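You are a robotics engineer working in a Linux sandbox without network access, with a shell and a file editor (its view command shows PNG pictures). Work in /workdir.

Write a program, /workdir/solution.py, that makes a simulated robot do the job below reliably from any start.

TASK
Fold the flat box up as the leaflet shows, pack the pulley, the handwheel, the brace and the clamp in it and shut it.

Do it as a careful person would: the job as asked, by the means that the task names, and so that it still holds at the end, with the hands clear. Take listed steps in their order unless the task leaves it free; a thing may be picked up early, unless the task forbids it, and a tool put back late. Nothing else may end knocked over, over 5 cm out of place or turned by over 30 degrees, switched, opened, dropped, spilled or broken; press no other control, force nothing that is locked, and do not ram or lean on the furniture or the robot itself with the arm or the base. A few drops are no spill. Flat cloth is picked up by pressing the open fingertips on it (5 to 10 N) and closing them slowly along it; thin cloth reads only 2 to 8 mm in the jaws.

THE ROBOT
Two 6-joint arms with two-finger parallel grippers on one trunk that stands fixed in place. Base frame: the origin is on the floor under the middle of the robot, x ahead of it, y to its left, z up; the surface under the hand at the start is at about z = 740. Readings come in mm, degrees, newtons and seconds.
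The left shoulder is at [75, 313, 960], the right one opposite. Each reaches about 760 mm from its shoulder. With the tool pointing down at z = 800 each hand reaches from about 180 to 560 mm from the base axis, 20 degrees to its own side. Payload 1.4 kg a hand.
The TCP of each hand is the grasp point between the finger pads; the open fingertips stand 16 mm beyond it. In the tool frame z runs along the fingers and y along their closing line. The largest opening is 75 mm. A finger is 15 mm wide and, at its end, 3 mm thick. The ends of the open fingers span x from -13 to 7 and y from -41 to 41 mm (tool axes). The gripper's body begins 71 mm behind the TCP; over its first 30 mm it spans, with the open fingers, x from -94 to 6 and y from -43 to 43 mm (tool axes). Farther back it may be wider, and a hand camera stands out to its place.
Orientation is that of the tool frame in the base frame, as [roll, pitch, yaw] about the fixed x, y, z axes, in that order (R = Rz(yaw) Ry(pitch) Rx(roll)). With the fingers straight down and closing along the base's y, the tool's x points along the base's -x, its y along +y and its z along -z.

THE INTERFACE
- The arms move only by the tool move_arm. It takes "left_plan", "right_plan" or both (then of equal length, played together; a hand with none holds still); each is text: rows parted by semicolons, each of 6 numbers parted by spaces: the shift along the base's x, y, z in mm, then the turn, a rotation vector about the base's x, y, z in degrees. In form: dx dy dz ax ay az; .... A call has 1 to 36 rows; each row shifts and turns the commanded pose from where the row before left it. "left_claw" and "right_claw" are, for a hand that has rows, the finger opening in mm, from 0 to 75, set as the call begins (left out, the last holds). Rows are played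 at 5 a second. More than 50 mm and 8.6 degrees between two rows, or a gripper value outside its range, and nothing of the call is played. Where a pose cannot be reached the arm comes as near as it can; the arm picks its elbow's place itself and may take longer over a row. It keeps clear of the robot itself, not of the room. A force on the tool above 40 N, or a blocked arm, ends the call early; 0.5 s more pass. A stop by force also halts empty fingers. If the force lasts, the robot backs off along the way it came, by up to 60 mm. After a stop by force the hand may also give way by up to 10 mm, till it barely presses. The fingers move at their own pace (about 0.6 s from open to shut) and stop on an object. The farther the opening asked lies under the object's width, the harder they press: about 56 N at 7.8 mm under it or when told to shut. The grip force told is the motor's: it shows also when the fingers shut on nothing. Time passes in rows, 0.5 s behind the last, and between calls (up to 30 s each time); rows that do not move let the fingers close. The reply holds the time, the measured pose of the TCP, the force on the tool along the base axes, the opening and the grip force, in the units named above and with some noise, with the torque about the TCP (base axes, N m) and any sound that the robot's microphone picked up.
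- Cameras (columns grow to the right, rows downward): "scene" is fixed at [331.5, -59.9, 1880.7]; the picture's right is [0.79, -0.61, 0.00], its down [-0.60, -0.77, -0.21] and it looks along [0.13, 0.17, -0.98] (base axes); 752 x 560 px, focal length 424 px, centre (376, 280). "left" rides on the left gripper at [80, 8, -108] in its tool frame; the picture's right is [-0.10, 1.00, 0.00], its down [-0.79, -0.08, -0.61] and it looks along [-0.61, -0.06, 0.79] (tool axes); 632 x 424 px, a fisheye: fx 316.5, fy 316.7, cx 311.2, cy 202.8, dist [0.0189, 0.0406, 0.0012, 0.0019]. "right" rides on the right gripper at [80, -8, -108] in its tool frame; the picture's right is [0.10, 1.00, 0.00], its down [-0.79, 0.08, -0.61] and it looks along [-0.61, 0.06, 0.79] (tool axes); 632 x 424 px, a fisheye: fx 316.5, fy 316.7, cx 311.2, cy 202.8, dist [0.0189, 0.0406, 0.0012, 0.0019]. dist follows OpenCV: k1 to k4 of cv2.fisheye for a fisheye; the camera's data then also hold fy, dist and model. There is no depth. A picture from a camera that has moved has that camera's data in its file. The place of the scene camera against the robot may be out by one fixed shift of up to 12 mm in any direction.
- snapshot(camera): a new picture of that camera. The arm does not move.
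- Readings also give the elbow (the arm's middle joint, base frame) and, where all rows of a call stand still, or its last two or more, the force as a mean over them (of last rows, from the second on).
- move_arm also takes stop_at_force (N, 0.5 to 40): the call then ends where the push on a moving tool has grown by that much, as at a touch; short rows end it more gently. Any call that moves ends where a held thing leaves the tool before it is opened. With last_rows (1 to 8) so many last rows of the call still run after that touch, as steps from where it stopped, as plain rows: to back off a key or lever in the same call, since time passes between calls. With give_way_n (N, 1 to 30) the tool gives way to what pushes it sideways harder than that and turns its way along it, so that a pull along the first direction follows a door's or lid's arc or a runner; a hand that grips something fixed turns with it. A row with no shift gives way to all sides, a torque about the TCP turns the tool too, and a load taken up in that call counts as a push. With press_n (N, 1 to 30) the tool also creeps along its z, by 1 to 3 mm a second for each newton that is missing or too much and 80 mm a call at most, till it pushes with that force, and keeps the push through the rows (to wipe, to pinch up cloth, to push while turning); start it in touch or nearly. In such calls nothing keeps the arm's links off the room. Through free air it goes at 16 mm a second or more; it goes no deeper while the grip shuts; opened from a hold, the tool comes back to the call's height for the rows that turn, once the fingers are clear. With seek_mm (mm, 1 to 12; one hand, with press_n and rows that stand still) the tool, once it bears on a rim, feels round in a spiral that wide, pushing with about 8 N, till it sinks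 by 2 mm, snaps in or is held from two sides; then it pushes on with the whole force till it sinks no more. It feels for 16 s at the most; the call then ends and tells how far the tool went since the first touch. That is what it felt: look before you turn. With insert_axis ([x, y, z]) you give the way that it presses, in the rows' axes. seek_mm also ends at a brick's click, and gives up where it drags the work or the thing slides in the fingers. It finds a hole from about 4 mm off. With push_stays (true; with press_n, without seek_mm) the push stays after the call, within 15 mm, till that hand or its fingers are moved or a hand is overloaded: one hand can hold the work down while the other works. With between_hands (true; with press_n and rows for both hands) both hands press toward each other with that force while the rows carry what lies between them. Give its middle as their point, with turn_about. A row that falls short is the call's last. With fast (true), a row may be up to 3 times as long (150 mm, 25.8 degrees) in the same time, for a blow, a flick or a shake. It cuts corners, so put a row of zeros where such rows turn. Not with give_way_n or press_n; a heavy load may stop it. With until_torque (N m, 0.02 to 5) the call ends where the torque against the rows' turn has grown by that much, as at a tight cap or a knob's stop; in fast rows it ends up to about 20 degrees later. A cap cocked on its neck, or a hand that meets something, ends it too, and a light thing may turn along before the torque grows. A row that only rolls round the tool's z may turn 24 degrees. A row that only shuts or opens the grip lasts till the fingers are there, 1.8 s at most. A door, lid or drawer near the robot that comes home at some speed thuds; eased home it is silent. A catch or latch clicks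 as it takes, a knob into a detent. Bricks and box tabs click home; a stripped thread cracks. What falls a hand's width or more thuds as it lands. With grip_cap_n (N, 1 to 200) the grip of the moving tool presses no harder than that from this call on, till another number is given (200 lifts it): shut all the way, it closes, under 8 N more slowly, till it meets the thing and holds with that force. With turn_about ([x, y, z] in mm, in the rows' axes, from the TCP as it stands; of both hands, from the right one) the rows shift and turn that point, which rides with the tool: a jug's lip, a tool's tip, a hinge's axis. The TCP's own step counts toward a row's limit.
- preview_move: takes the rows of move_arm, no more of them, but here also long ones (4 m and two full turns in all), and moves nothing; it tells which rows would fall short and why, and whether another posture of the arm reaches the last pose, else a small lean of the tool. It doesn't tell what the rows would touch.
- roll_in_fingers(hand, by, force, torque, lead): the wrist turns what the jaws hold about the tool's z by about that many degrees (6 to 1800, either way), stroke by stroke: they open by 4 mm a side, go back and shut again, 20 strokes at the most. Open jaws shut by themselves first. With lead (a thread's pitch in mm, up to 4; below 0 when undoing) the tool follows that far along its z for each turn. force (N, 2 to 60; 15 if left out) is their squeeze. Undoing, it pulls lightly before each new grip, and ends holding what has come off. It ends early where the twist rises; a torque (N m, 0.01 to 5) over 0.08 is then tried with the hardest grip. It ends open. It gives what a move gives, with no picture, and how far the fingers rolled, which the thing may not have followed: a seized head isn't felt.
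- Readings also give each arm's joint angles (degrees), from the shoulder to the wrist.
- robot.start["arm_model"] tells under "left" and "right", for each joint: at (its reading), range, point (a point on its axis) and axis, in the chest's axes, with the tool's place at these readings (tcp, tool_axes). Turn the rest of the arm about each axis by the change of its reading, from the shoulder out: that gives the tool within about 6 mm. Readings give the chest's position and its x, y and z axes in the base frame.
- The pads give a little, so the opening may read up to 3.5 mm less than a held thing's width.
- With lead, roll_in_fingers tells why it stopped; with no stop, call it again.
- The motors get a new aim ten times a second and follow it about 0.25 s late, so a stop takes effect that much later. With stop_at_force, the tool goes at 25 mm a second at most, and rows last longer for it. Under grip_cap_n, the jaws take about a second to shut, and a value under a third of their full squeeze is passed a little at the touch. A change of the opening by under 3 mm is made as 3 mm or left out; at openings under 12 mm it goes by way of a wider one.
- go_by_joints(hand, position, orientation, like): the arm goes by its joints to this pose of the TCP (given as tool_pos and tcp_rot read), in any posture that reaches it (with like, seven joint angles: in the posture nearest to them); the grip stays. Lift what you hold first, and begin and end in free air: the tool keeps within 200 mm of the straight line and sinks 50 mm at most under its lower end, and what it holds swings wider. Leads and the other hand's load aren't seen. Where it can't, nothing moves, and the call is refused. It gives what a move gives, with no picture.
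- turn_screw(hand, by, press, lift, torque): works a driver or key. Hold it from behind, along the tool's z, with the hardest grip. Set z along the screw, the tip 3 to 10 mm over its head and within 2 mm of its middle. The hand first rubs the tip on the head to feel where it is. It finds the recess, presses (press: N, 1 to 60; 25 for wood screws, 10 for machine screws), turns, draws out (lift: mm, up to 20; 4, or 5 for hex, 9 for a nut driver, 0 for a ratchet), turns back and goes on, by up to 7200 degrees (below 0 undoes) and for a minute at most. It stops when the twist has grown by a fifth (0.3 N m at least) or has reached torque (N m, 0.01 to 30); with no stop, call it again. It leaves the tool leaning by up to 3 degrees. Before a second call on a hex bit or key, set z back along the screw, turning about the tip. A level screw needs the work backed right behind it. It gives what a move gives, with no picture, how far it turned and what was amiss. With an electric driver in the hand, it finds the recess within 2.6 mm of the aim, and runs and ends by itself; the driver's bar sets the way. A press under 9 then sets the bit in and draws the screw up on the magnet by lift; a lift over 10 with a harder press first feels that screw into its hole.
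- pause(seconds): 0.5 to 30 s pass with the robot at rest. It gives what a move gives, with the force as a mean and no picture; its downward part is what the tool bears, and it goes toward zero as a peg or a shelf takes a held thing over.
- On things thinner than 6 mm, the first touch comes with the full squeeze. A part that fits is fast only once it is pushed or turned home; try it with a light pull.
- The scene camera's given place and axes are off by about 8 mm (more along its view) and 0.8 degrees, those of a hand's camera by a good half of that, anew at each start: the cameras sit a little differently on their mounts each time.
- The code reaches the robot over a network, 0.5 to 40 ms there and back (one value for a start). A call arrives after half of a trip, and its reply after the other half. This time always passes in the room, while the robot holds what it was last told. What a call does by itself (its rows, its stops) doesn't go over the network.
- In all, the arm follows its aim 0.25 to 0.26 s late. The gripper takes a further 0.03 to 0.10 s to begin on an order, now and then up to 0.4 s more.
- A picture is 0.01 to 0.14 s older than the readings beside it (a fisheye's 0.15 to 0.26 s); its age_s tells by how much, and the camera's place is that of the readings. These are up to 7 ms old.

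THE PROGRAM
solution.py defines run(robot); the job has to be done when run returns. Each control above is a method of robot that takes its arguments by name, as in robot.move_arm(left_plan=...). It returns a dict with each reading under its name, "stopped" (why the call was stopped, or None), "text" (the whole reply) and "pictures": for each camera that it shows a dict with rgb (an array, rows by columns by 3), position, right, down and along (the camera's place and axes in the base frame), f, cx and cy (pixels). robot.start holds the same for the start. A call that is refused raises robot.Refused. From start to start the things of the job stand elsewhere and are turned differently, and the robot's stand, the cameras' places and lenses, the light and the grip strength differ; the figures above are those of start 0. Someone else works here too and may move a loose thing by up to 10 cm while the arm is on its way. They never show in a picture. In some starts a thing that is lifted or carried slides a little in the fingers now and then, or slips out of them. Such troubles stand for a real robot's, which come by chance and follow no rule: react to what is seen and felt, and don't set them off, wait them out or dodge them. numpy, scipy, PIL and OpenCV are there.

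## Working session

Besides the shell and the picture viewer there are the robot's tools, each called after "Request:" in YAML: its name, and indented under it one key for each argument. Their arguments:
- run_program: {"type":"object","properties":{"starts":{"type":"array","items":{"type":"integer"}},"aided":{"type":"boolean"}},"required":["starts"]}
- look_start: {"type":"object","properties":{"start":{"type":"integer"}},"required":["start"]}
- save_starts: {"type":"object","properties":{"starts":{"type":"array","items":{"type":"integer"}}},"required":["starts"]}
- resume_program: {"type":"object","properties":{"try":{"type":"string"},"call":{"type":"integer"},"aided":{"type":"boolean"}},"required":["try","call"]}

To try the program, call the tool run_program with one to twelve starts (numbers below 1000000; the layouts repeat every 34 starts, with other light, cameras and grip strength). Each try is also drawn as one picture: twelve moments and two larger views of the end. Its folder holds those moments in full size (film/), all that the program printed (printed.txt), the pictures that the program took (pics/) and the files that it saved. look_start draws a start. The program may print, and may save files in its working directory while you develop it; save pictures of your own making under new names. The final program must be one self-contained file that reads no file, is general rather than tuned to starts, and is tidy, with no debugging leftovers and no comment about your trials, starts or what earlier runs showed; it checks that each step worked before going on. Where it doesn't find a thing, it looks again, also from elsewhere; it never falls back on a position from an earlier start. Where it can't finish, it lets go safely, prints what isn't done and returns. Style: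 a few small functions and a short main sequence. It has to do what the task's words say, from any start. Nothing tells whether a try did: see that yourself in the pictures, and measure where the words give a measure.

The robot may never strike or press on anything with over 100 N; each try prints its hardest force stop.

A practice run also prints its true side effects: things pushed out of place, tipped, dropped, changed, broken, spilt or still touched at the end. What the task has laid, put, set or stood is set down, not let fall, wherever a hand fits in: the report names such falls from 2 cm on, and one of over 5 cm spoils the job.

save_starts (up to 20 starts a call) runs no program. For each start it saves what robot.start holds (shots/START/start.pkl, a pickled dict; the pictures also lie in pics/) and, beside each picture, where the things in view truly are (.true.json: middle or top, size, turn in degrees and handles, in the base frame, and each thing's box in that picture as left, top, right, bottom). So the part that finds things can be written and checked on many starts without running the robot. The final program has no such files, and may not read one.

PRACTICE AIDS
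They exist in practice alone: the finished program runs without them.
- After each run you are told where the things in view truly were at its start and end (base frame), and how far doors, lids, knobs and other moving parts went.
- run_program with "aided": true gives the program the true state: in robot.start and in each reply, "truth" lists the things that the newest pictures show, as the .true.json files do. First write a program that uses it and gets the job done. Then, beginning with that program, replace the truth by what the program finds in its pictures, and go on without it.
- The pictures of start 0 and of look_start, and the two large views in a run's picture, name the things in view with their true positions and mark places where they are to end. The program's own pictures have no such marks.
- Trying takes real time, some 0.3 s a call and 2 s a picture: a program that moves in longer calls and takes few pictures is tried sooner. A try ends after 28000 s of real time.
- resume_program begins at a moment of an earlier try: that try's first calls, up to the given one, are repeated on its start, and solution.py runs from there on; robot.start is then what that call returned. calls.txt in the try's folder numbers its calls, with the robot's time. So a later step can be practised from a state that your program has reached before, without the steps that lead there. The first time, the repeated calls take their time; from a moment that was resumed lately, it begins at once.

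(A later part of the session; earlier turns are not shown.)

```bash
cd /workdir; grep -n "box\|^4[0-9][0-9] " runs/074_start5/log.txt | cut -c1-34 | awk '{printf "%s | ", $0} END {print ""}'; grep "box\|^2[67][0-9] " runs/053_start5/log.txt | tail -26 | cut -c1-150
```

```text
1:   box [418. -90.] 178.0 tilt 0 | 2:433 transit l tip [ -1 -46  69]  | 3:434 pin l tip [-3 -8  0] F [ -2  | 5:435 transit r tip [-11 286 125]  | 6:436 behind r tip [-11 246 114] F | 7:437 slide r tip [-9 84 71] F [-1 | 8:   box [419.6 -91.2] 177.5 tilt  | 9:439 fold r tip [-8 74 57] F [ 2  | 11:441 leave l tip [  -1 -136   88 | 12:441 leave r tip [-8 75 55] F [  | 13:   box [419.4 -89. ] 178.3 tilt | 15:443 fold r tip [-7 70 46] F [ 1 | 16:   box [419.6 -88. ] 178.3 tilt | 18:445  up  l tip [  0 -82 133] F  | 19:446 take l tip [  0 -84  94] F  | 20:448 die l tip [  0 -72  90] F [ | 21:448 die r tip [-10  71  46] F [ | 22:449 die l tip [  0 -63  86] F [ | 23:449 die r tip [-9 70 48] F [-1  | 24:450 die l tip [  0 -58  84] F [ | 25:450 die r tip [-9 70 47] F [ 2  | 26:   box [ 420.4 -100.2] 178.4 ti | 28:452 tuck l tip [  2 -67  46] F  | 29:452 tuck r tip [-11  69  38] F  | 31:454 press r tip [-10  71  32] F | 32:455 out l tip [  0 -97 100] F [ | 33:455 out r tip [-9 73 27] F [-1  | 34:   box [ 420.2 -117. ] 180.0 ti | 36:457 home! l tip [ -1 -65  42] F | 37:   box [ 420.2 -117. ] 180.0 ti | 39:460 off r tip [ -9 111  95] F [ | 40:461 off l tip [ -1 -91 108] F [ | 41:462 home l tip [ 171 -614  183] | 42:463 home r tip [169 391 179] F  | 43:   box [ 420.2 -117. ] 180.0 ti | 
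   box [418.  -90.6] 177.9 tilt 0
   box [415.6 -90. ] 178.3 tilt 0
   box [410.8 -89. ] 179.4 tilt 0
260  up  r tip [-67  87  77] F [-7 -3  0] w 30.2 g 0   
261 unpin up  l tip [   2 -160   69] F [1 0 5] w 60.1 g 0   
262 home r tip [151 419 174] F [ 2 -1  0] w 30.2 g 0   
263 home l tip [ 169 -586  182] F [0 1 1] w 60.1 g 0   
   box [412. -89.] 180.0 tilt 0
264 {'lid flap': 64.5, 'left lid wing': 67.1, 'right back ear': 81.1, 'left back ear': 80.4}
   box [412. -89.] 180.0 tilt 0
266 transit r tip [103  50  74] F [ 1  0 -1] w 60.1 g 0   
267 down r tip [91 49 14] F [-3  0 -2] w 60.1 g 0   
268 grip r tip [88 48 14] F [-1  0  0] w 2.2 g 57   {'right side': 87.5}
269 transit l tip [   0 -206   29] F [-2 -2 -2] w 0.0 g 44   
270  up  r tip [90 48 48] F [-1  0  2] w 2.2 g 58   {'right side': 78.1}
271  up  l tip [  -1 -163    3] F [0 3 0] w 0.0 g 45   {'right side': 80.2}
272  up  r tip [95 54 13] F [ -4  -4 -25] w 2.2 g 58   {'inner wall': 2.6, 'wall top': 3.1, 'right side': 89.2, 'front wall': 6.0}
   box [415.1 -96.1] 178.7 tilt 0
274 wedge l tip [  -1 -130    9] F [-2 12 -6] w 0.0 g 44   {'inner wall': 15.7, 'wall top': 25.8, 'front wall': 8.2}
275 sweep l tip [  -1 -122   24] F [7 7 4] w 0.0 g 44   {'wall top': 20.0, 'inner wall': 8.8, 'front wall': 27.3}
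276 sweep l tip [  0 -95  30] F [-4  6  2] w 0.0 g 44   {'wall top': 9.6, 'front wall': 61.9, 'inner wall': 3.5, 'right front ear': 87.7, 'left front 
   box [ 417.8 -100.2] 176.7 tilt 0
278 top l tip [ -1 -90  31] F [-2 12  2] w 39.2 g 0   {'front wall': 90.8, 'right side': 92.0, 'right front ear': 96.9, 'left front ear': 92.4}
279 over l tip [ -2 -93  31] F [-5 14 -3] w 39.2 g 0   {'right side': 89.7, 'right front ear': 112.2, 'left front ear': 97.2}
   box [420. -97.] 177.0 tilt 0
```

```bash
cd /workdir; ls; ls src dev; wc -l src/*.py; cat dev/mk.sh; cat src/a_math.py src/b_box.py
```

```text
__pycache__
dev
log.txt
pics
runs
shots
solution.py
src
start0
view
dev:
V.pkl
V2.pkl
armfit.py
armfit2.py
bundle.py
common.py
e1.py
e10.py
e11.py
e12.py
e13.py
e14.py
e15.py
e2.py
e20.py
e21.py
e22.py
e23.py
e24.py
e25.py
e26.py
e27.py
e28.py
e29.py
e3.py
e30.py
e31.py
e32.py
e33.py
e34.py
e35.py
e36.py
e37.py
e4.py
e5.py
e6.py
e7.py
e8.py
e9.py
f1.py
f2.py
fing.py
fit0.py
fr.py
grid.py
kin.py
l.sh
last.sh
lib0.py
lib1.py
lib2.py
lib3.py
lib4.py
m1.py
m2.py
mk.sh
montage.py
old_crease.py
old_crease3.py
old_sweep.py
prim.py
t.py
tail.py
top.py
v1.py
v2.py
v3.py

src:
a_math.py
b_box.py
c_vision.py
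d_hands.py
e_table.py
f_survey.py
g_crease.py
  104 src/a_math.py
   81 src/b_box.py
  260 src/c_vision.py
  193 src/d_hands.py
   61 src/e_table.py
  147 src/f_survey.py
  107 src/g_crease.py
  953 total
cd /workdir; cat src/*.py dev/tail.py "$@" > solution.py; python3 -m py_compile solution.py
"""Folds the flat box, packs the four parts and shuts it.

Box frame: origin at the middle of the box's floor on the table, +y toward the lid, z up.
Lengths are in mm, angles in degrees, forces in N.
"""
from itertools import product
from typing import NamedTuple

import cv2
import numpy as np
from scipy.ndimage import map_coordinates
from scipy.spatial.transform import Rotation

X, Y, Z = np.eye(3)
TABLE = 740.0
SIDE = {'left': 1, 'right': -1}
OTHER = {'left': 'right', 'right': 'left'}
DOWN = np.diag([-1.0, 1.0, -1.0])


class Failed(Exception):
    """A step did not give what it should."""


def need(ok, what):
    if not ok:
        raise Failed(what)


# ---------------------------------------------------------------- geometry and arm model

def rot(axis, deg):
    x, y, z = axis
    K = np.array([[0, -z, y], [z, 0, -x], [-y, x, 0]]) / np.sqrt(x * x + y * y + z * z)
    a = np.radians(deg)
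    return np.eye(3) + np.sin(a) * K + (1 - np.cos(a)) * K @ K


def turned(v):
    a = np.linalg.norm(v)
    return rot(v, a) if a > 1e-9 else np.eye(3)


def rotvec(R):
    return np.degrees(Rotation.from_matrix(R).as_rotvec())


def wrap(deg):
    return (deg + 180) % 360 - 180


def upright(yaw):
    """The tool pointing down, its fingers closing along the direction yaw + 90."""
    return rot(Z, yaw) @ DOWN


WRIST_TO_TCP = np.array([44, 0, 166.3])
LOW = np.array([-148, -88, 16, -88, 2, -118])
HIGH = np.array([173, 118, 175, 88, 178, 118])
JOINT_STIFFNESS = np.array([333, 333, 333, 15, 15, 15.0])  # N m per radian


def fk(hand, q, err=np.zeros(8)):
    """TCP pose at joint angles q; err: shift and tilt of the arm's foot, errors of its lengths."""
    m = SIDE[hand]
    R = turned([err[3], err[4], 0]) @ rot(Z, -m * q[0])
    p = np.array([60, 300.0 * m, 919]) + err[:3] + R @ [20, 0, 41]
    R = R @ rot(Y, q[1])
    p = p + R @ [0, 0, 264 + err[5]]
    R = R @ rot(Y, q[2] - 90)
    p = p + R @ [245 + err[6], 0, 60]
    R = R @ rot(Y, q[3] - 90)
    p = p + R @ [0, 0, -74 - err[7]]
    R = R @ rot(X, m * (q[4] - 90)) @ rot(Z, m * q[5]) @ DOWN
    return p + R @ WRIST_TO_TCP, R


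def ik(hand, p, R):
    """Joint angles for a TCP pose, and the margin to the nearest limit (below 0: out of reach)."""
    m = SIDE[hand]
    w = p - R @ WRIST_TO_TCP - [60, 300 * m, 960]
    a = np.arctan2(w[1], w[0])
    L = rot(Z, -np.degrees(a)) @ R
    lean, tilt = np.arcsin(np.clip(L[1, 2], -1, 1)), np.arctan2(L[0, 2], -L[2, 2])
    r, z = np.hypot(w[0], w[1]) - 20 - 74 * np.sin(tilt), w[2] + 74 * np.cos(tilt)
    upper, fore, span = 264.0, np.hypot(245, 60), np.hypot(r, z)
    c = (span ** 2 - upper ** 2 - fore ** 2) / (2 * upper * fore)
    elbow = np.arccos(np.clip(c, -1, 1))
    q2 = np.arctan2(r, z) - np.arctan2(fore * np.sin(elbow), upper + fore * np.cos(elbow))
    q3 = elbow + np.arctan2(60, 245)
    B = (rot(Y, -np.degrees(tilt)) @ rot(X, np.degrees(lean)) @ DOWN).T @ L
    q = np.degrees([-m * a, q2, q3, np.pi - tilt - q2 - q3, np.pi / 2 + m * lean,
                    -m * np.arctan2(B[1, 0], B[0, 0])])
    return q, min(np.min(q - LOW), np.min(HIGH - q), upper + fore - span)


def jacobian(hand, q, point):
    """How a point of the tool moves with each joint, in m per radian."""
    def place(angles):
        p, R = fk(hand, angles)
        return p + R @ point
    here = place(q)
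    return np.array([place(q + 0.01 * e) - here for e in np.eye(6)]).T / np.radians(10)


# ---------------------------------------------------------------- the box as hinged panels

def mirrored(points):
    return [(-x, y) for x, y in points[::-1]]


def whole(half):
    return half + mirrored(half)


# name: parent, a point on the hinge, the way the panel lies from it, outline (all on the flat blank)
PANELS = {
    'floor': (None, None, None, whole([(96.5, -84), (96.5, 84)])),
    'front': ('floor', (0, -84), (0, -1), whole([(97.3, -132.5), (97.3, -84)])),
    'rim': ('front', (0, -132.5), (0, -1), whole([(94, -139), (94, -132.5)])),
    'inner': ('rim', (0, -139), (0, -1), whole([(37, -186), (38, -189), (68, -189), (69, -186), (91, -186), (94, -139)])),
    'back': ('floor', (0, 84), (0, 1), whole([(96.6, 84), (96.6, 132)])),
    'lid': ('back', (0, 132), (0, 1), whole([(93.5, 132), (93.5, 290)])),
    'flap': ('lid', (0, 290), (0, 1), whole([(87, 290), (75, 329.2)])),
}
for s, end, flip in ((1, 'near', list), (-1, 'far', mirrored)):
    PANELS.update({
        end + ' side': ('floor', (96.5 * s, 0), (s, 0), flip([(96.5, -81), (144.7, -81), (144.7, 81), (96.5, 81)])),
        end + ' front ear': (end + ' side', (120 * s, -81), (0, -1),
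                             flip([(100.2, -81), (100.2, -139.8), (133.2, -139.9), (143, -120), (143, -81)])),
        end + ' back ear': (end + ' side', (120 * s, 81), (0, 1),
                            flip([(100.2, 81), (142.8, 81), (142.7, 118), (133, 136.2), (100.2, 136.2)])),
        end + ' wing': ('lid', (93.5 * s, 200), (s, 0),
                        flip([(93.5, 139), (103, 141), (113, 148), (122, 163), (132, 184), (131.6, 270), (93.5, 284)])),
    })
FOLDS = list(PANELS)[1:]


def rim_samples(outline, gap=5.0):
    """Points along an outline, and the outline's direction at each."""
    points, ways = [], []
    for a, b in zip(np.array(outline, float), np.roll(outline, -1, 0)):
        length = np.linalg.norm(b - a)
        n = max(1, int(length / gap))
        points += [a + (b - a) * (k + 0.5) / n for k in range(n)]
        ways += [(b - a) / length] * n
    return np.c_[points, np.zeros(len(points))], np.c_[ways, np.zeros(len(ways))]


RIMS = {name: rim_samples(panel[3]) for name, panel in PANELS.items()}
OWNER = np.concatenate([[name] * len(RIMS[name][0]) for name in PANELS])


def carried_by(name):
    return [name] + [c for child, panel in PANELS.items() if panel[0] == name for c in carried_by(child)]


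MOVES_WITH = {name: np.isin(OWNER, carried_by(name)) for name in FOLDS}


class Box:
    """The box's place and fold angles; called with a point of the box frame, it gives that in the base frame."""

    def __init__(self, state):
        self.centre, self.yaw = np.array([state[0], state[1], TABLE]), state[2]
        self.R = rot(Z, self.yaw)
        self.fold = dict(zip(FOLDS, state[3:]))
        self.frames, self.hinges = {'floor': (self(0, 0, 1.5), self.R)}, {}
        for name in FOLDS:
            parent, point, way, _ = PANELS[name]
            origin, R = self.frames[parent]
            point, axis = np.array([*point, 0.0]), np.array([way[1], -way[0], 0.0])
            Q = rot(axis, self.fold[name])
            self.frames[name] = origin + R @ (point - Q @ point), R @ Q
            self.hinges[name] = origin + R @ point, R @ axis

    def __call__(self, x, y, z):
        return self.centre + self.R @ [x, y, z]

    def rims(self):
        """Points on all panels' rims, with the rim's direction and the panel's normal at each."""
        parts = [(origin + RIMS[name][0] @ R.T, RIMS[name][1] @ R.T, np.tile(R[:, 2], (len(RIMS[name][0]), 1)))
                 for name, (origin, R) in self.frames.items()]
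        return [np.concatenate(part) for part in zip(*parts)]
```

```bash
cd /workdir; cat src/c_vision.py
```

```text
# ---------------------------------------------------------------- pictures

MOUNT = {hand: (np.array([79.8, 7.8 * m, -107.7]),
                Rotation.from_matrix([[-0.0974 * m, 0.9952, 0], [-0.787, -0.077 * m, -0.6121],
                                      [-0.6092, -0.0596 * m, 0.7908]]).as_matrix()) for hand, m in SIDE.items()}
FINGERTIP = np.array([5.8, 1.7, 16.0])  # the corner of a fingertip that tops it in the hand camera's picture


class Picture:
    """A picture with its lens, and what in it is card (+1), bare table (-1) or neither (0)."""

    def __init__(self, name, data, white=None):
        self.name, self.data = name, data
        self.place = np.array(data['position'], float)
        self.axes = Rotation.from_matrix([data['right'], data['down'], data['along']]).as_matrix()
        rgb = data['rgb'].astype(np.float32)
        self.blue = cv2.GaussianBlur(rgb[..., 2], (0, 0), 0.6)
        log = np.log(cv2.GaussianBlur(rgb, (0, 0), 0.9) + 4)
        self.light = np.exp(log.mean(2))
        colour = np.dstack([log[..., 0] - log[..., 2], log[..., 1] - (log[..., 0] + log[..., 2]) / 2])
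        if white is None:
            bright = (self.light > np.percentile(self.light, 70)) & (np.abs(colour[..., 0] - 0.09) < 0.22)
            white = np.median(colour[bright], 0)
        self.white, self.colour = white, colour - white
        warm, green = self.colour[..., 0], self.colour[..., 1]
        card = (warm > 0.21) & (warm < 0.75) & (np.abs(green - 0.05) < 0.09) & (self.light > 22)
        self.kind = card.astype(np.float32) - ((warm <= 0.21) & (self.light > 62))
        if name != 'scene':
            self.kind[320:] = 0
            R = self.axes.T @ MOUNT[name][1]
            self.joints = ik(name, self.place - R @ MOUNT[name][0], R)[0]

    def pixels(self, v):
        """Pixels of points given in the camera's frame."""
        d = self.data
        if 'dist' not in d:
            return v[..., :2] / v[..., 2:] * d['f'] + [d['cx'] - 0.5, d['cy'] - 0.5]
        r = np.hypot(v[..., 0], v[..., 1]) + 1e-9
        a = np.minimum(np.arctan2(r, v[..., 2]), 1.55)
        a = a * (1 + sum(k * a ** (2 * i + 2) for i, k in enumerate(d['dist'])))
        return v[..., :2] * (a / r)[..., None] * [d['f'], d['fy']] + [d['cx'] - 0.5, d['cy'] - 0.5]

    def read(self, image, uv):
        return map_coordinates(image, [uv[..., 1], uv[..., 0]], order=1)

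    def drawn(self, outlines):
        """Mask of the panels, given the pixels of their rims."""
        mask = np.zeros(self.kind.shape, np.uint8)
        for uv in outlines:
            for name in PANELS:
                cv2.fillPoly(mask, [np.round(uv[OWNER == name] * 8).astype(np.int32)], 1, shift=3)
        return mask

    def card_edges(self, uv, outward, reach):
        """How far out from each point the nearest edge from card to table lies, and where one was found."""
        steps = np.arange(-reach.max() - 5, reach.max() + 5.5).round()
        kind = self.read(self.kind, uv[:, None] + outward[:, None] * steps[:, None])
        edge = (kind[:, :-7] > 0.5) & (kind[:, 2:-5] > 0.5) & (kind[:, 5:-2] < -0.5) & (kind[:, 7:] < -0.5)
        middle = steps[:-7] + 3.5
        cost = np.where(edge & (np.abs(middle) <= reach[:, None]), np.abs(middle), np.inf)
        found, rough = np.isfinite(cost.min(1)), middle[cost.argmin(1)]
        fine = rough[:, None] + np.arange(-4, 4.1, 0.5)
        blue = self.read(self.blue, uv[:, None] + outward[:, None] * fine[..., None])
        rise = blue[:, 2:] - blue[:, :-2]
        rows, k = np.arange(len(uv)), rise[:, 1:-1].argmax(1) + 1
        a, b, c = rise[rows, k - 1], rise[rows, k], rise[rows, k + 1]
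        shift = fine[rows, k + 1] + 0.25 * np.clip((a - c) / np.minimum(a - 2 * b + c, -1e-6), -2, 2)
        return shift, found & (b > 3)

    def fingertip(self, near):
        """The top of the dark finger that ends near a pixel, or None where its background is dark too."""
        u, v = np.round(near).astype(int) - [30, 28]
        patch = cv2.resize(self.data['rgb'][v:v + 68, u:u + 60].max(2).astype(np.float32), None, fx=4, fy=4)
        patch = cv2.GaussianBlur(patch, (0, 0), 2)
        level = (np.median(patch[:60]) + np.percentile(patch[-40:], 15)) / 2
        for _ in range(2):
            count, labels, stats, _ = cv2.connectedComponentsWithStats((patch < level).astype(np.uint8))
            if count < 2:
                return None
            finger = labels == 1 + stats[1:, 4].argmax()
            top, widths = finger.any(1).argmax(), finger.sum(1)
            if not (14 < top < 210 and widths[top + 16] < 46 and 52 < widths[top + 60] < 92):
                return None
            middle = np.nonzero(finger[top:top + 8])[1].mean()
            level = (patch[top - 12, int(middle)] + patch[top + 20, int(middle)]) / 2
        return np.array([u + (middle + 0.5) / 4 - 0.5, v + top / 4 - 0.5])


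# ---------------------------------------------------------------- what is known of box, cameras and arms

PLACE, ANGLES, SCENE = np.arange(3), np.arange(3, 3 + len(FOLDS)), np.arange(17, 23)
ARM = {'left': np.arange(23, 49), 'right': np.arange(49, 75)}  # joint offsets, foot and lengths, camera mount, play
PLAY = np.array([0.12, 0.1, 0.15, 0.3, 0.3, 0.4])
AGREES = 0.55  # the share of the box's outline that a picture has to bear out


class Belief:
    """One Kalman filter over the box's place and folds and the errors of cameras and arms."""

    def __init__(self):
        arm = np.r_[0.6, 0.8, 1, 2.5, 2, 2.5, 4, 3, 3, 0.25, 0.25, 1.5, 2, 1.5, 4, 4, 6, 0.4, 0.4, 0.4, PLAY]
        self.x = np.zeros(75)
        self.P = np.diag(np.r_[15, 15, 3, [0.3] * len(FOLDS), 10, 10, 12, 0.8, 0.8, 0.8, arm, arm] ** 2)
        self.joints, self.white, self.made = {}, {}, (None, None)

    @property
    def box(self):
        if not np.array_equal(self.made[0], self.x[:17]):
            self.made = self.x[:17].copy(), Box(self.x[:17])
        return self.made[1]

    def loosen(self, which, spread):
        self.P[which, which] += np.square(spread)

    def expect(self, folds, spread):
        """Take it that these folds now stand at about these angles."""
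        for name, angle in folds.items():
            i = ANGLES[FOLDS.index(name)]
            self.P[i], self.P[:, i] = 0, 0
            self.x[i], self.P[i, i] = angle, spread ** 2

    def true_pose(self, hand, q, x=None):
        e = (self.x if x is None else x)[ARM[hand]]
        return fk(hand, q + e[:6] + e[20:], e[6:14])

    def camera(self, pic, x=None):
        """Place and axes of the camera that took a picture."""
        x = self.x if x is None else x
        if pic.name == 'scene':
            return pic.place + x[SCENE[:3]], turned(x[SCENE[3:]]) @ pic.axes
        p, R = self.true_pose(pic.name, pic.joints, x)
        e, (place, axes) = x[ARM[pic.name][14:20]], MOUNT[pic.name]
        return p + R @ (place + e[:3]), turned(e[3:]) @ axes @ R.T

    def project(self, pic, points):
        place, axes = self.camera(pic)
        return pic.pixels((points - place) @ axes.T)

    def picture(self, name, data):
        pic = Picture(name, data, self.white.get(name))
        self.white[name] = pic.white
        if name != 'scene':
            keep = np.exp(-np.abs(pic.joints - self.joints.get(name, pic.joints)).max() / 25) * 0.95
            play, self.joints[name] = ARM[name][20:], pic.joints
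            self.x[play] *= keep
            self.P[play] *= keep
            self.P[:, play] *= keep
            self.loosen(play, PLAY * np.sqrt(1 - keep ** 2))
        return pic

    def outline(self, pic, x):
        """The box's outline in a picture: pixels, outward normals, and how each point moves with the state."""
        box, (place, axes) = Box(x[:17]), self.camera(pic, x)
        points, ways, normals = box.rims()

        def seen(p):
            return pic.pixels((p - place) @ axes.T)
        faces = seen(points + 1.5 * normals), seen(points - 1.5 * normals)
        mask = pic.drawn(faces).astype(np.float32)
        along = seen(points + 0.5 * ways) - seen(points - 0.5 * ways)
        across = along[:, ::-1] * [1, -1] / (np.linalg.norm(along, axis=1)[:, None] + 1e-9)
        index, outward = np.tile(np.arange(len(points)), 2), np.r_[across, -across]
        upper = (((faces[0] - faces[1])[index] * outward).sum(1) > 0)[:, None]
        uv = np.where(upper, faces[0][index], faces[1][index])
        free = sum(pic.read(mask, uv + k * outward) for k in (2, 4, 7)) < 0.3
        size = (632, 318) if pic.name != 'scene' else pic.kind.shape[::-1]
        free &= (uv > 6).all(1) & (uv < np.subtract(size, 6)).all(1)
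        index, outward, uv = index[free], outward[free], uv[free]
        points = points[index] + np.where(upper[free], 1.5, -1.5) * normals[index]
        slope = np.stack([((seen(points + 0.1 * e) - uv) * outward).sum(1) * 10 for e in np.eye(3)], 1)
        H = np.zeros((len(uv), len(x)))
        H[:, :2] = slope[:, :2]
        H[:, 2] = np.radians((np.cross(Z, points - box.centre) * slope).sum(1))
        for i, name in zip(ANGLES, FOLDS):
            point, axis = box.hinges[name]
            H[:, i] = np.radians((np.cross(axis, points - point) * slope).sum(1)) * MOVES_WITH[name][index]
        for i in SCENE if pic.name == 'scene' else ARM[pic.name]:
            place2, axes2 = self.camera(pic, x + 0.01 * np.eye(len(x))[i])
            H[:, i] = (((points - place2) @ axes2.T @ axes + place - points) * slope).sum(1) * 100
        return uv, outward, H

    def fit(self, pic):
        """Take in a picture's outline of the box if it agrees; gives the share of the outline that does."""
        x, known = self.x, np.linalg.inv(self.P)
        for shrink in (1, 1, 0.6, 0.35, 0.2, 0.1, 0.05, 0, 0):
            uv, outward, H = self.outline(pic, x)
            if len(uv) < 12:
                return 0.0
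            reach = np.clip(3 * shrink * np.sqrt(np.einsum('ij,jk,ik->i', H, self.P, H, optimize=True)), 3.5, 70)
            shift, found = pic.card_edges(uv, outward, reach)
            if found.sum() < 12:
                return 0.0
            A, r, scale = H[found], shift[found], np.maximum(reach[found] / 6, 0.6)
            step = np.zeros(len(x))
            for k in range(4):
                weight = 1 / (1 + ((r - A @ step) / (scale * (3 if k == 0 else 1))) ** 2) / (2.5 * scale) ** 2
                information = known + (A.T * weight) @ A
                step = np.linalg.solve(information, A.T @ (weight * r) - known @ (x - self.x))
            x = x + step
        inside, outside = (pic.read(pic.kind, uv + k * outward) for k in (-3, 4))
        good = (np.abs(r - A @ step) < 1.5).sum()
        share = good / max(((inside != 0) & (outside != 0)).sum(), good, 22)
        if share > AGREES:
            self.x, self.P = x, np.linalg.inv(information)
        return share

    def fit_fingertips(self, pic, width):
        """Take in where a hand's camera sees its own fingertips; gives how many it saw."""
        mount, count = ARM[pic.name][14:20], 0
        for finger in (1, -1):
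            def seen(e):
                tip = (FINGERTIP + width / 2 * Y) * [1, finger, 1]
                return pic.pixels(turned(e[3:]) @ MOUNT[pic.name][1] @ (tip - MOUNT[pic.name][0] - e[:3]))
            e = self.x[mount]
            found = pic.fingertip(seen(e))
            if found is not None:
                H = np.zeros((2, len(self.x)))
                H[:, mount] = np.array([seen(e + 0.01 * k) - seen(e) for k in np.eye(6)]).T * 100
                S, miss = H @ self.P @ H.T + np.eye(2), found - seen(e)
                if miss @ np.linalg.solve(S, miss) < 20:
                    gain = self.P @ H.T @ np.linalg.inv(S)
                    self.x, self.P, count = self.x + gain @ miss, self.P - gain @ H @ self.P, count + 1
        return count

    def from_above(self, pic, image, height=3.0):
        """A picture's layer laid out on the table: 4 mm cells, rows along x from 0, columns along y from -800."""
        xs, ys = np.meshgrid(np.arange(0, 1000, 4.0), np.arange(-800, 600, 4.0), indexing='ij')
        uv = self.project(pic, np.dstack([xs, ys, np.full_like(xs, TABLE + height)])).astype(np.float32)
        return cv2.remap(image, uv[..., 0], uv[..., 1], cv2.INTER_LINEAR)

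    def search(self, pics, turns):
        """Set the box's place to where, among these turns, its shape covers the most card in the pictures."""
        kind = np.clip(sum(self.from_above(pic, pic.kind) for pic in pics), -1, 1)
        kind, best = np.pad(kind, 90), (-np.inf,)
        for yaw in turns:
            box = Box(np.r_[self.x[:2], yaw, self.x[ANGLES]])
            points, eye = box.rims()[0], self.camera(pics[0])[0]
            points = eye + (points - eye) * (eye[2] - TABLE - 3) / (eye[2] - points[:, 2:])
            shape = np.zeros((181, 181), np.uint8)
            for name in PANELS:
                cv2.fillPoly(shape, [np.round((points - box.centre)[OWNER == name][:, 1::-1] / 4 + 90).astype(np.int32)], 1)
            pattern = 2 * shape.astype(np.float32) - cv2.dilate(shape, np.ones((9, 9), np.uint8))
            _, score, _, (j, i) = cv2.minMaxLoc(cv2.matchTemplate(kind, pattern, cv2.TM_CCORR))
            best = max(best, (score / shape.sum(), 4 * i, 4 * j - 800, yaw))
        self.P[PLACE], self.P[:, PLACE] = 0, 0
        self.x[PLACE] = best[1:]
        self.loosen(PLACE, [20, 20, 3])
        return best[0]

    def search_fold(self, pic, name, angles):
        """Set a fold to the angle, of these, at which the box's shape agrees best with a picture."""
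        def score(angle):
            x = self.x[:17].copy()
            x[ANGLES[FOLDS.index(name)]] = angle
            points, _, normals = Box(x).rims()
            mask = pic.drawn([self.project(pic, points + k * normals) for k in (1.5, -1.5)])
            return pic.kind[mask > 0].sum() - 0.5 * abs(angle - self.box.fold[name])
        self.expect({name: max(angles, key=score)}, 6)
```

```bash
cd /workdir; cat src/d_hands.py src/e_table.py
```

```text
# ---------------------------------------------------------------- moving and looking

class Touch(NamedTuple):
    """A fingertip's place, the tool's axes and its push, in the box frame."""
    point: tuple
    R: np.ndarray
    force: tuple = (0, 0, 0)
    finger: float = 0.0  # where that tip is on the closing line
    spill: float = 0.0  # how far from it, along that line, the push acts

    def by(self, shift):
        return self._replace(point=np.add(self.point, shift))

    def pushing(self, *force):
        return self._replace(force=force)


class Plane:
    """Touches in an upright plane through a point of the box frame; the fingers close along its way."""

    def __init__(self, origin, way, flip, lean):
        self.origin, self.way = np.array([*origin, 0.0]), np.array([*way, 0.0])
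        self.R = rot(self.way, lean) @ upright(np.degrees(np.arctan2(way[1], way[0])) - 90 * flip)
        self.flip = flip

    def __call__(self, x, z, pitch, finger=0.0, force=(0, 0), spill=0.0):
        """x, finger and the force's first part count along the way; at a positive pitch the tips point that way."""
        return Touch(self.origin + x * self.way + (z - 0.5) * Z, rot(np.cross(self.way, Z), pitch) @ self.R,
                     force[0] * self.way + force[1] * Z, self.flip * finger, self.flip * spill)

    def tip(self, job, hand, finger):
        place = job.tip(hand, self.flip * finger) - self.origin
        return place @ self.way, place[2]


GIVE = 0.11  # mm per N that the fingers yield unseen by the motors
SLACK = np.array([0.25, 0.3, 0.35, 0.35, 0.35, 0.4])  # how far friction keeps each joint behind its aim


class Job:
    """The robot, the pose last asked of each hand, and what is believed of the box."""

    def __init__(self, robot):
        self.robot, self.now, self.belief = robot, dict(robot.start), Belief()
        self.aim = {hand: self.reading(hand) for hand in SIDE}
        self.parts, self.edge, self.room = {}, None, None

    @property
    def box(self):
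        return self.belief.box

    def reading(self, hand):
        return (np.array(self.now[hand + '_tool_pos'], float),
                Rotation.from_euler('xyz', self.now[hand + '_tcp_rot'], degrees=True).as_matrix())

    def width(self, hand):
        return self.now[hand + '_gripper_width']

    def grip(self, hand):
        return self.now[hand + '_grip_force']

    def push(self, hand):
        return -self.box.R.T @ self.now[hand + '_contact_force']

    def tip(self, hand, finger=0.0):
        """Where a fingertip is, in the box frame."""
        p, R = self.belief.true_pose(hand, ik(hand, *self.reading(hand))[0])
        return self.box.R.T @ (p + R @ [0, finger, 16] - self.box.centre)

    def command(self, hand, touch):
        """The pose to ask for so that the soft arm ends at a touch."""
        box, finger = self.box, np.array([0, touch.finger, 16])
        force, R = box.R @ touch.force, box.R @ touch.R
        p = box(*touch.point) + GIVE * force - R @ finger
        ask = p, R
        for _ in range(2):
            got = self.belief.true_pose(hand, ik(hand, *ask)[0])
            ask = ask[0] + p - got[0], R @ got[1].T @ ask[1]
        if not force.any():
            return ask
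        q = ik(hand, *ask)[0]
        bent = fk(hand, q + np.degrees(jacobian(hand, q, finger + touch.spill * Y).T @ force / JOINT_STIFFNESS))
        return bent[0] + ask[0] - fk(hand, q)[0], bent[1]

    def margin(self, hand, touches):
        return min(ik(hand, *self.command(hand, touch))[1] for touch in touches)

    def choose(self, hand, options, touches, enough=6):
        """The first of the options whose touches are well within reach, or else the nearest to that."""
        best = (-np.inf, None)
        for option in options:
            best = max(best, (self.margin(hand, touches(*option)), option), key=lambda pair: pair[0])
            if best[0] >= enough:
                break
        trace_choice(self, hand, best)  # dev
        return best[1]

    def play(self, ways, step, turn, hold, **settings):
        """Takes the hands through poses; tells whether they got to the end."""
        rows = {hand: [] for hand in ways}
        for k in range(max(map(len, ways.values()))):
            legs = {}
            for hand, way in ways.items():
                (p0, R0), (p, R) = self.aim[hand], way[min(k, len(way) - 1)]
                legs[hand], self.aim[hand] = np.r_[p - p0, rotvec(R @ R0.T)], (p, R)
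            n = 1 + int(max(max(np.linalg.norm(d[:3]) / step, np.linalg.norm(d[3:]) / turn) for d in legs.values()))
            for hand, leg in legs.items():
                rows[hand] += [' '.join(f'{v:.3f}' for v in leg / n)] * n
        for i in range(0, len(rows[hand]) + hold, 36):
            plans = {h + '_plan': '; '.join((rows[h] + ['0 0 0 0 0 0'] * hold)[i:i + 36]) for h in ways}
            self.now.update(self.robot.move_arm(**plans, **settings))
            trace_move(self, ways)  # dev
            if self.now['stopped'] or 'out of reach' in self.now['text']:
                self.aim.update({h: self.reading(h) for h in (SIDE if self.now['stopped'] else ways)})
                return False
        return True

    def move(self, hand, touches, claw=None, cap=200, step=10, turn=8, hold=0, other=None):
        """Takes a hand through touches, and with it the other hand through its own."""
        ways = {hand: [self.command(hand, touch) for touch in touches]}
        if other:
            ways[OTHER[hand]] = [self.command(OTHER[hand], touch) for touch in other]
        grip = {} if claw is None else {hand + '_claw': float(np.clip(claw, 0, 75)), 'grip_cap_n': cap}
        return self.play(ways, step, turn, hold, **grip)

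    def wait(self, seconds):
        self.now.update(self.robot.pause(seconds=seconds))

    def fly(self, hand, pose, claw=None, height=120):
        """Takes a hand up, by its joints across, and down to a pose in free air."""
        def rise(p, R):
            lift = max(TABLE + height - p[2], 0)
            return [np.clip(ik(hand, p + k * lift * Z, R)[0], LOW + 3, HIGH - 3) for k in ((0.5, 1) if lift else (0,))]
        grip = {} if claw is None else {hand + '_claw': claw, 'grip_cap_n': 200}
        for _ in range(2):
            up, down = rise(*self.aim[hand]), rise(*pose)[::-1]
            across = np.linspace(up[-1], down[0], int(np.abs(down[0] - up[-1]).max() / 7) + 2)[1:-1]
            if self.play({hand: [fk(hand, q) for q in (*up, *across, *down)] + [pose]}, 48, 8.4, 1, **grip):
                q = ik(hand, *self.reading(hand))[0]
                self.aim[hand] = fk(hand, q + np.clip(ik(hand, *pose)[0] - q, -SLACK, SLACK))
                return
            need(not self.now['stopped'], f'the {hand} hand has met something')
            if np.linalg.norm(self.aim[hand][0] - pose[0]) < 20:
                return
        raise Failed(f'the {hand} hand does not get through')

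    def hover(self, hand, touch, claw=None, height=120):
        self.fly(hand, self.command(hand, touch), claw, height)

    def home(self, hand, height=120):
        self.fly(hand, (np.array([250, 500.0 * SIDE[hand], 940]), upright(30 * SIDE[hand])), height=height)

    def picture(self, camera):
        return self.belief.picture(camera, self.robot.snapshot(camera=camera)['pictures'][camera])

    def look(self, hand, folds=None):
        """Brings the belief up to date from a hand's picture; folds: the angles that some folds may have come to."""
        pic = self.picture(hand)
        for spread in (0.5, 6, 15):
            self.belief.loosen(PLACE, [spread, spread, spread / 4])
            for name, angles in (folds or {}).items():
                self.belief.search_fold(pic, name, angles)
            share = self.belief.fit(pic)
            if share > AGREES:
                break
        trace_look(self, '%s %.2f/%d' % (hand, share, spread))  # dev
        need(share > AGREES, 'the box is not as expected')
        return pic

    def approach(self, hand, touch, claw, height=120):
        """Brings a hand to a touch in free air and makes sure from there where the box is."""
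        for _ in range(3):
            self.hover(hand, touch, claw, height)
            before = self.box(*touch.point)
            self.look(hand)
            if np.linalg.norm(self.box(*touch.point) - before) < 12:
                return

    def outward(self, hand, spot):
        """The direction from an arm's foot to a spot, in the box frame."""
        way = self.box.R.T @ (self.box(*spot, 0) - [60, 300 * SIDE[hand], TABLE])
        return way / np.linalg.norm(way)

    def view(self, hand, target, ways, height=130, lean=0):
        """A touch from which the hand's camera looks at a spot of the box frame, along one of these directions."""
        outward = self.outward(hand, target)

        def poses(tilt, way):
            point = [*target, height] - 90 * rot(Z, way) @ X - 2 * tilt * outward
            return [Touch(point, rot(np.cross(outward, Z), tilt) @ rot(outward, lean) @ upright(way))]
        return poses(*self.choose(hand, product((0, 10, -10, 20, 35, 50), ways), poses, 9))[0]


# ---------------------------------------------------------------- what lies on the table

PARTS = {'pulley': (1.27, 0.0), 'handwheel': (-0.86, 0.41), 'brace': (-0.58, -0.46), 'clamp': (1.23, 0.40)}
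PART_TOP, TRAY_SIZE = 22.0, 170.0


def cells(points):
    """Columns and rows of base-frame points in a view from above."""
    return np.round((np.asarray(points)[..., 1::-1] + [800, 0]) / 4).astype(np.int32)


def coloured_like(pic, part):
    """Which pixels of a picture have a part's colour, strong or pale."""
    colour = np.array(PARTS[part]) * [1, 2]
    seen = pic.colour * [1, 2]
    strength = seen @ colour / (colour @ colour)
    off = np.linalg.norm(seen - strength[..., None] * colour, axis=2)
    return ((strength > 0.5) & (off < 0.1 + 0.25 * strength) & (pic.light > 18)).astype(np.float32)


def spots_of(belief, pic, part):
    """Middles of the patches in a picture that have a part's colour and size."""
    mask = (belief.from_above(pic, coloured_like(pic, part), PART_TOP - 4) > 0.4).astype(np.uint8)
    mask = cv2.morphologyEx(mask, cv2.MORPH_CLOSE, np.ones((4, 4), np.uint8), anchor=(1, 1))
    _, _, stats, middles = cv2.connectedComponentsWithStats(mask)
    return [np.array([4 * v, 4 * u - 800]) for (u, v), (_, _, w, h, area) in zip(middles, stats)
            if area > 15 and 6 < max(w, h) < 21]


def parts_in(belief, pic):
    """The places of the four parts if a picture shows them together, else None."""
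    groups = np.array(list(product(*(spots_of(belief, pic, part) for part in PARTS))))
    if len(groups):
        spread = np.linalg.norm(groups - groups.mean(1, keepdims=True), axis=2).max(1)
        if spread.min() < 130:
            return dict(zip(PARTS, groups[spread.argmin()]))
    return None


def front_edge(belief, pic):
    """The x at which the bright table top begins."""
    light = belief.from_above(pic, np.where(pic.kind > 0, 0, pic.light), 0)[:, 75:275]
    with np.errstate(all='ignore'):
        rise = np.where((light[6:] > 62) & (light[:-6] > 5), np.log(light[6:] / light[:-6]), np.nan)[:85]
    steep = np.array([(row > 0.2).sum() / max(np.isfinite(row).sum(), 40) for row in rise])
    return 4.0 * np.nonzero(steep > 0.8 * min(steep.max(), 0.7))[0].max() + 4


def clutter_in(belief, pics, parts):
    """Cells of the table that coloured things or the parts' tray take up."""
    clutter = 0
    for pic in pics:
        warm, green = pic.colour[..., 0], pic.colour[..., 1]
        odd = ((warm > 0.85) | (warm < -0.4) | (np.abs(green) > 0.25)) & (pic.light > 20)
        clutter = clutter + (belief.from_above(pic, odd.astype(np.float32), 10) > 0.6)
    clutter = cv2.morphologyEx((clutter > 0).astype(np.uint8), cv2.MORPH_OPEN, np.ones((3, 3), np.uint8))
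    middle, _, turn = cv2.minAreaRect(cells(list(parts.values())))
    corners = cv2.boxPoints((middle, (TRAY_SIZE / 4, TRAY_SIZE / 4), turn))
    return cv2.fillPoly(clutter, [corners.round().astype(np.int32)], 1)
```

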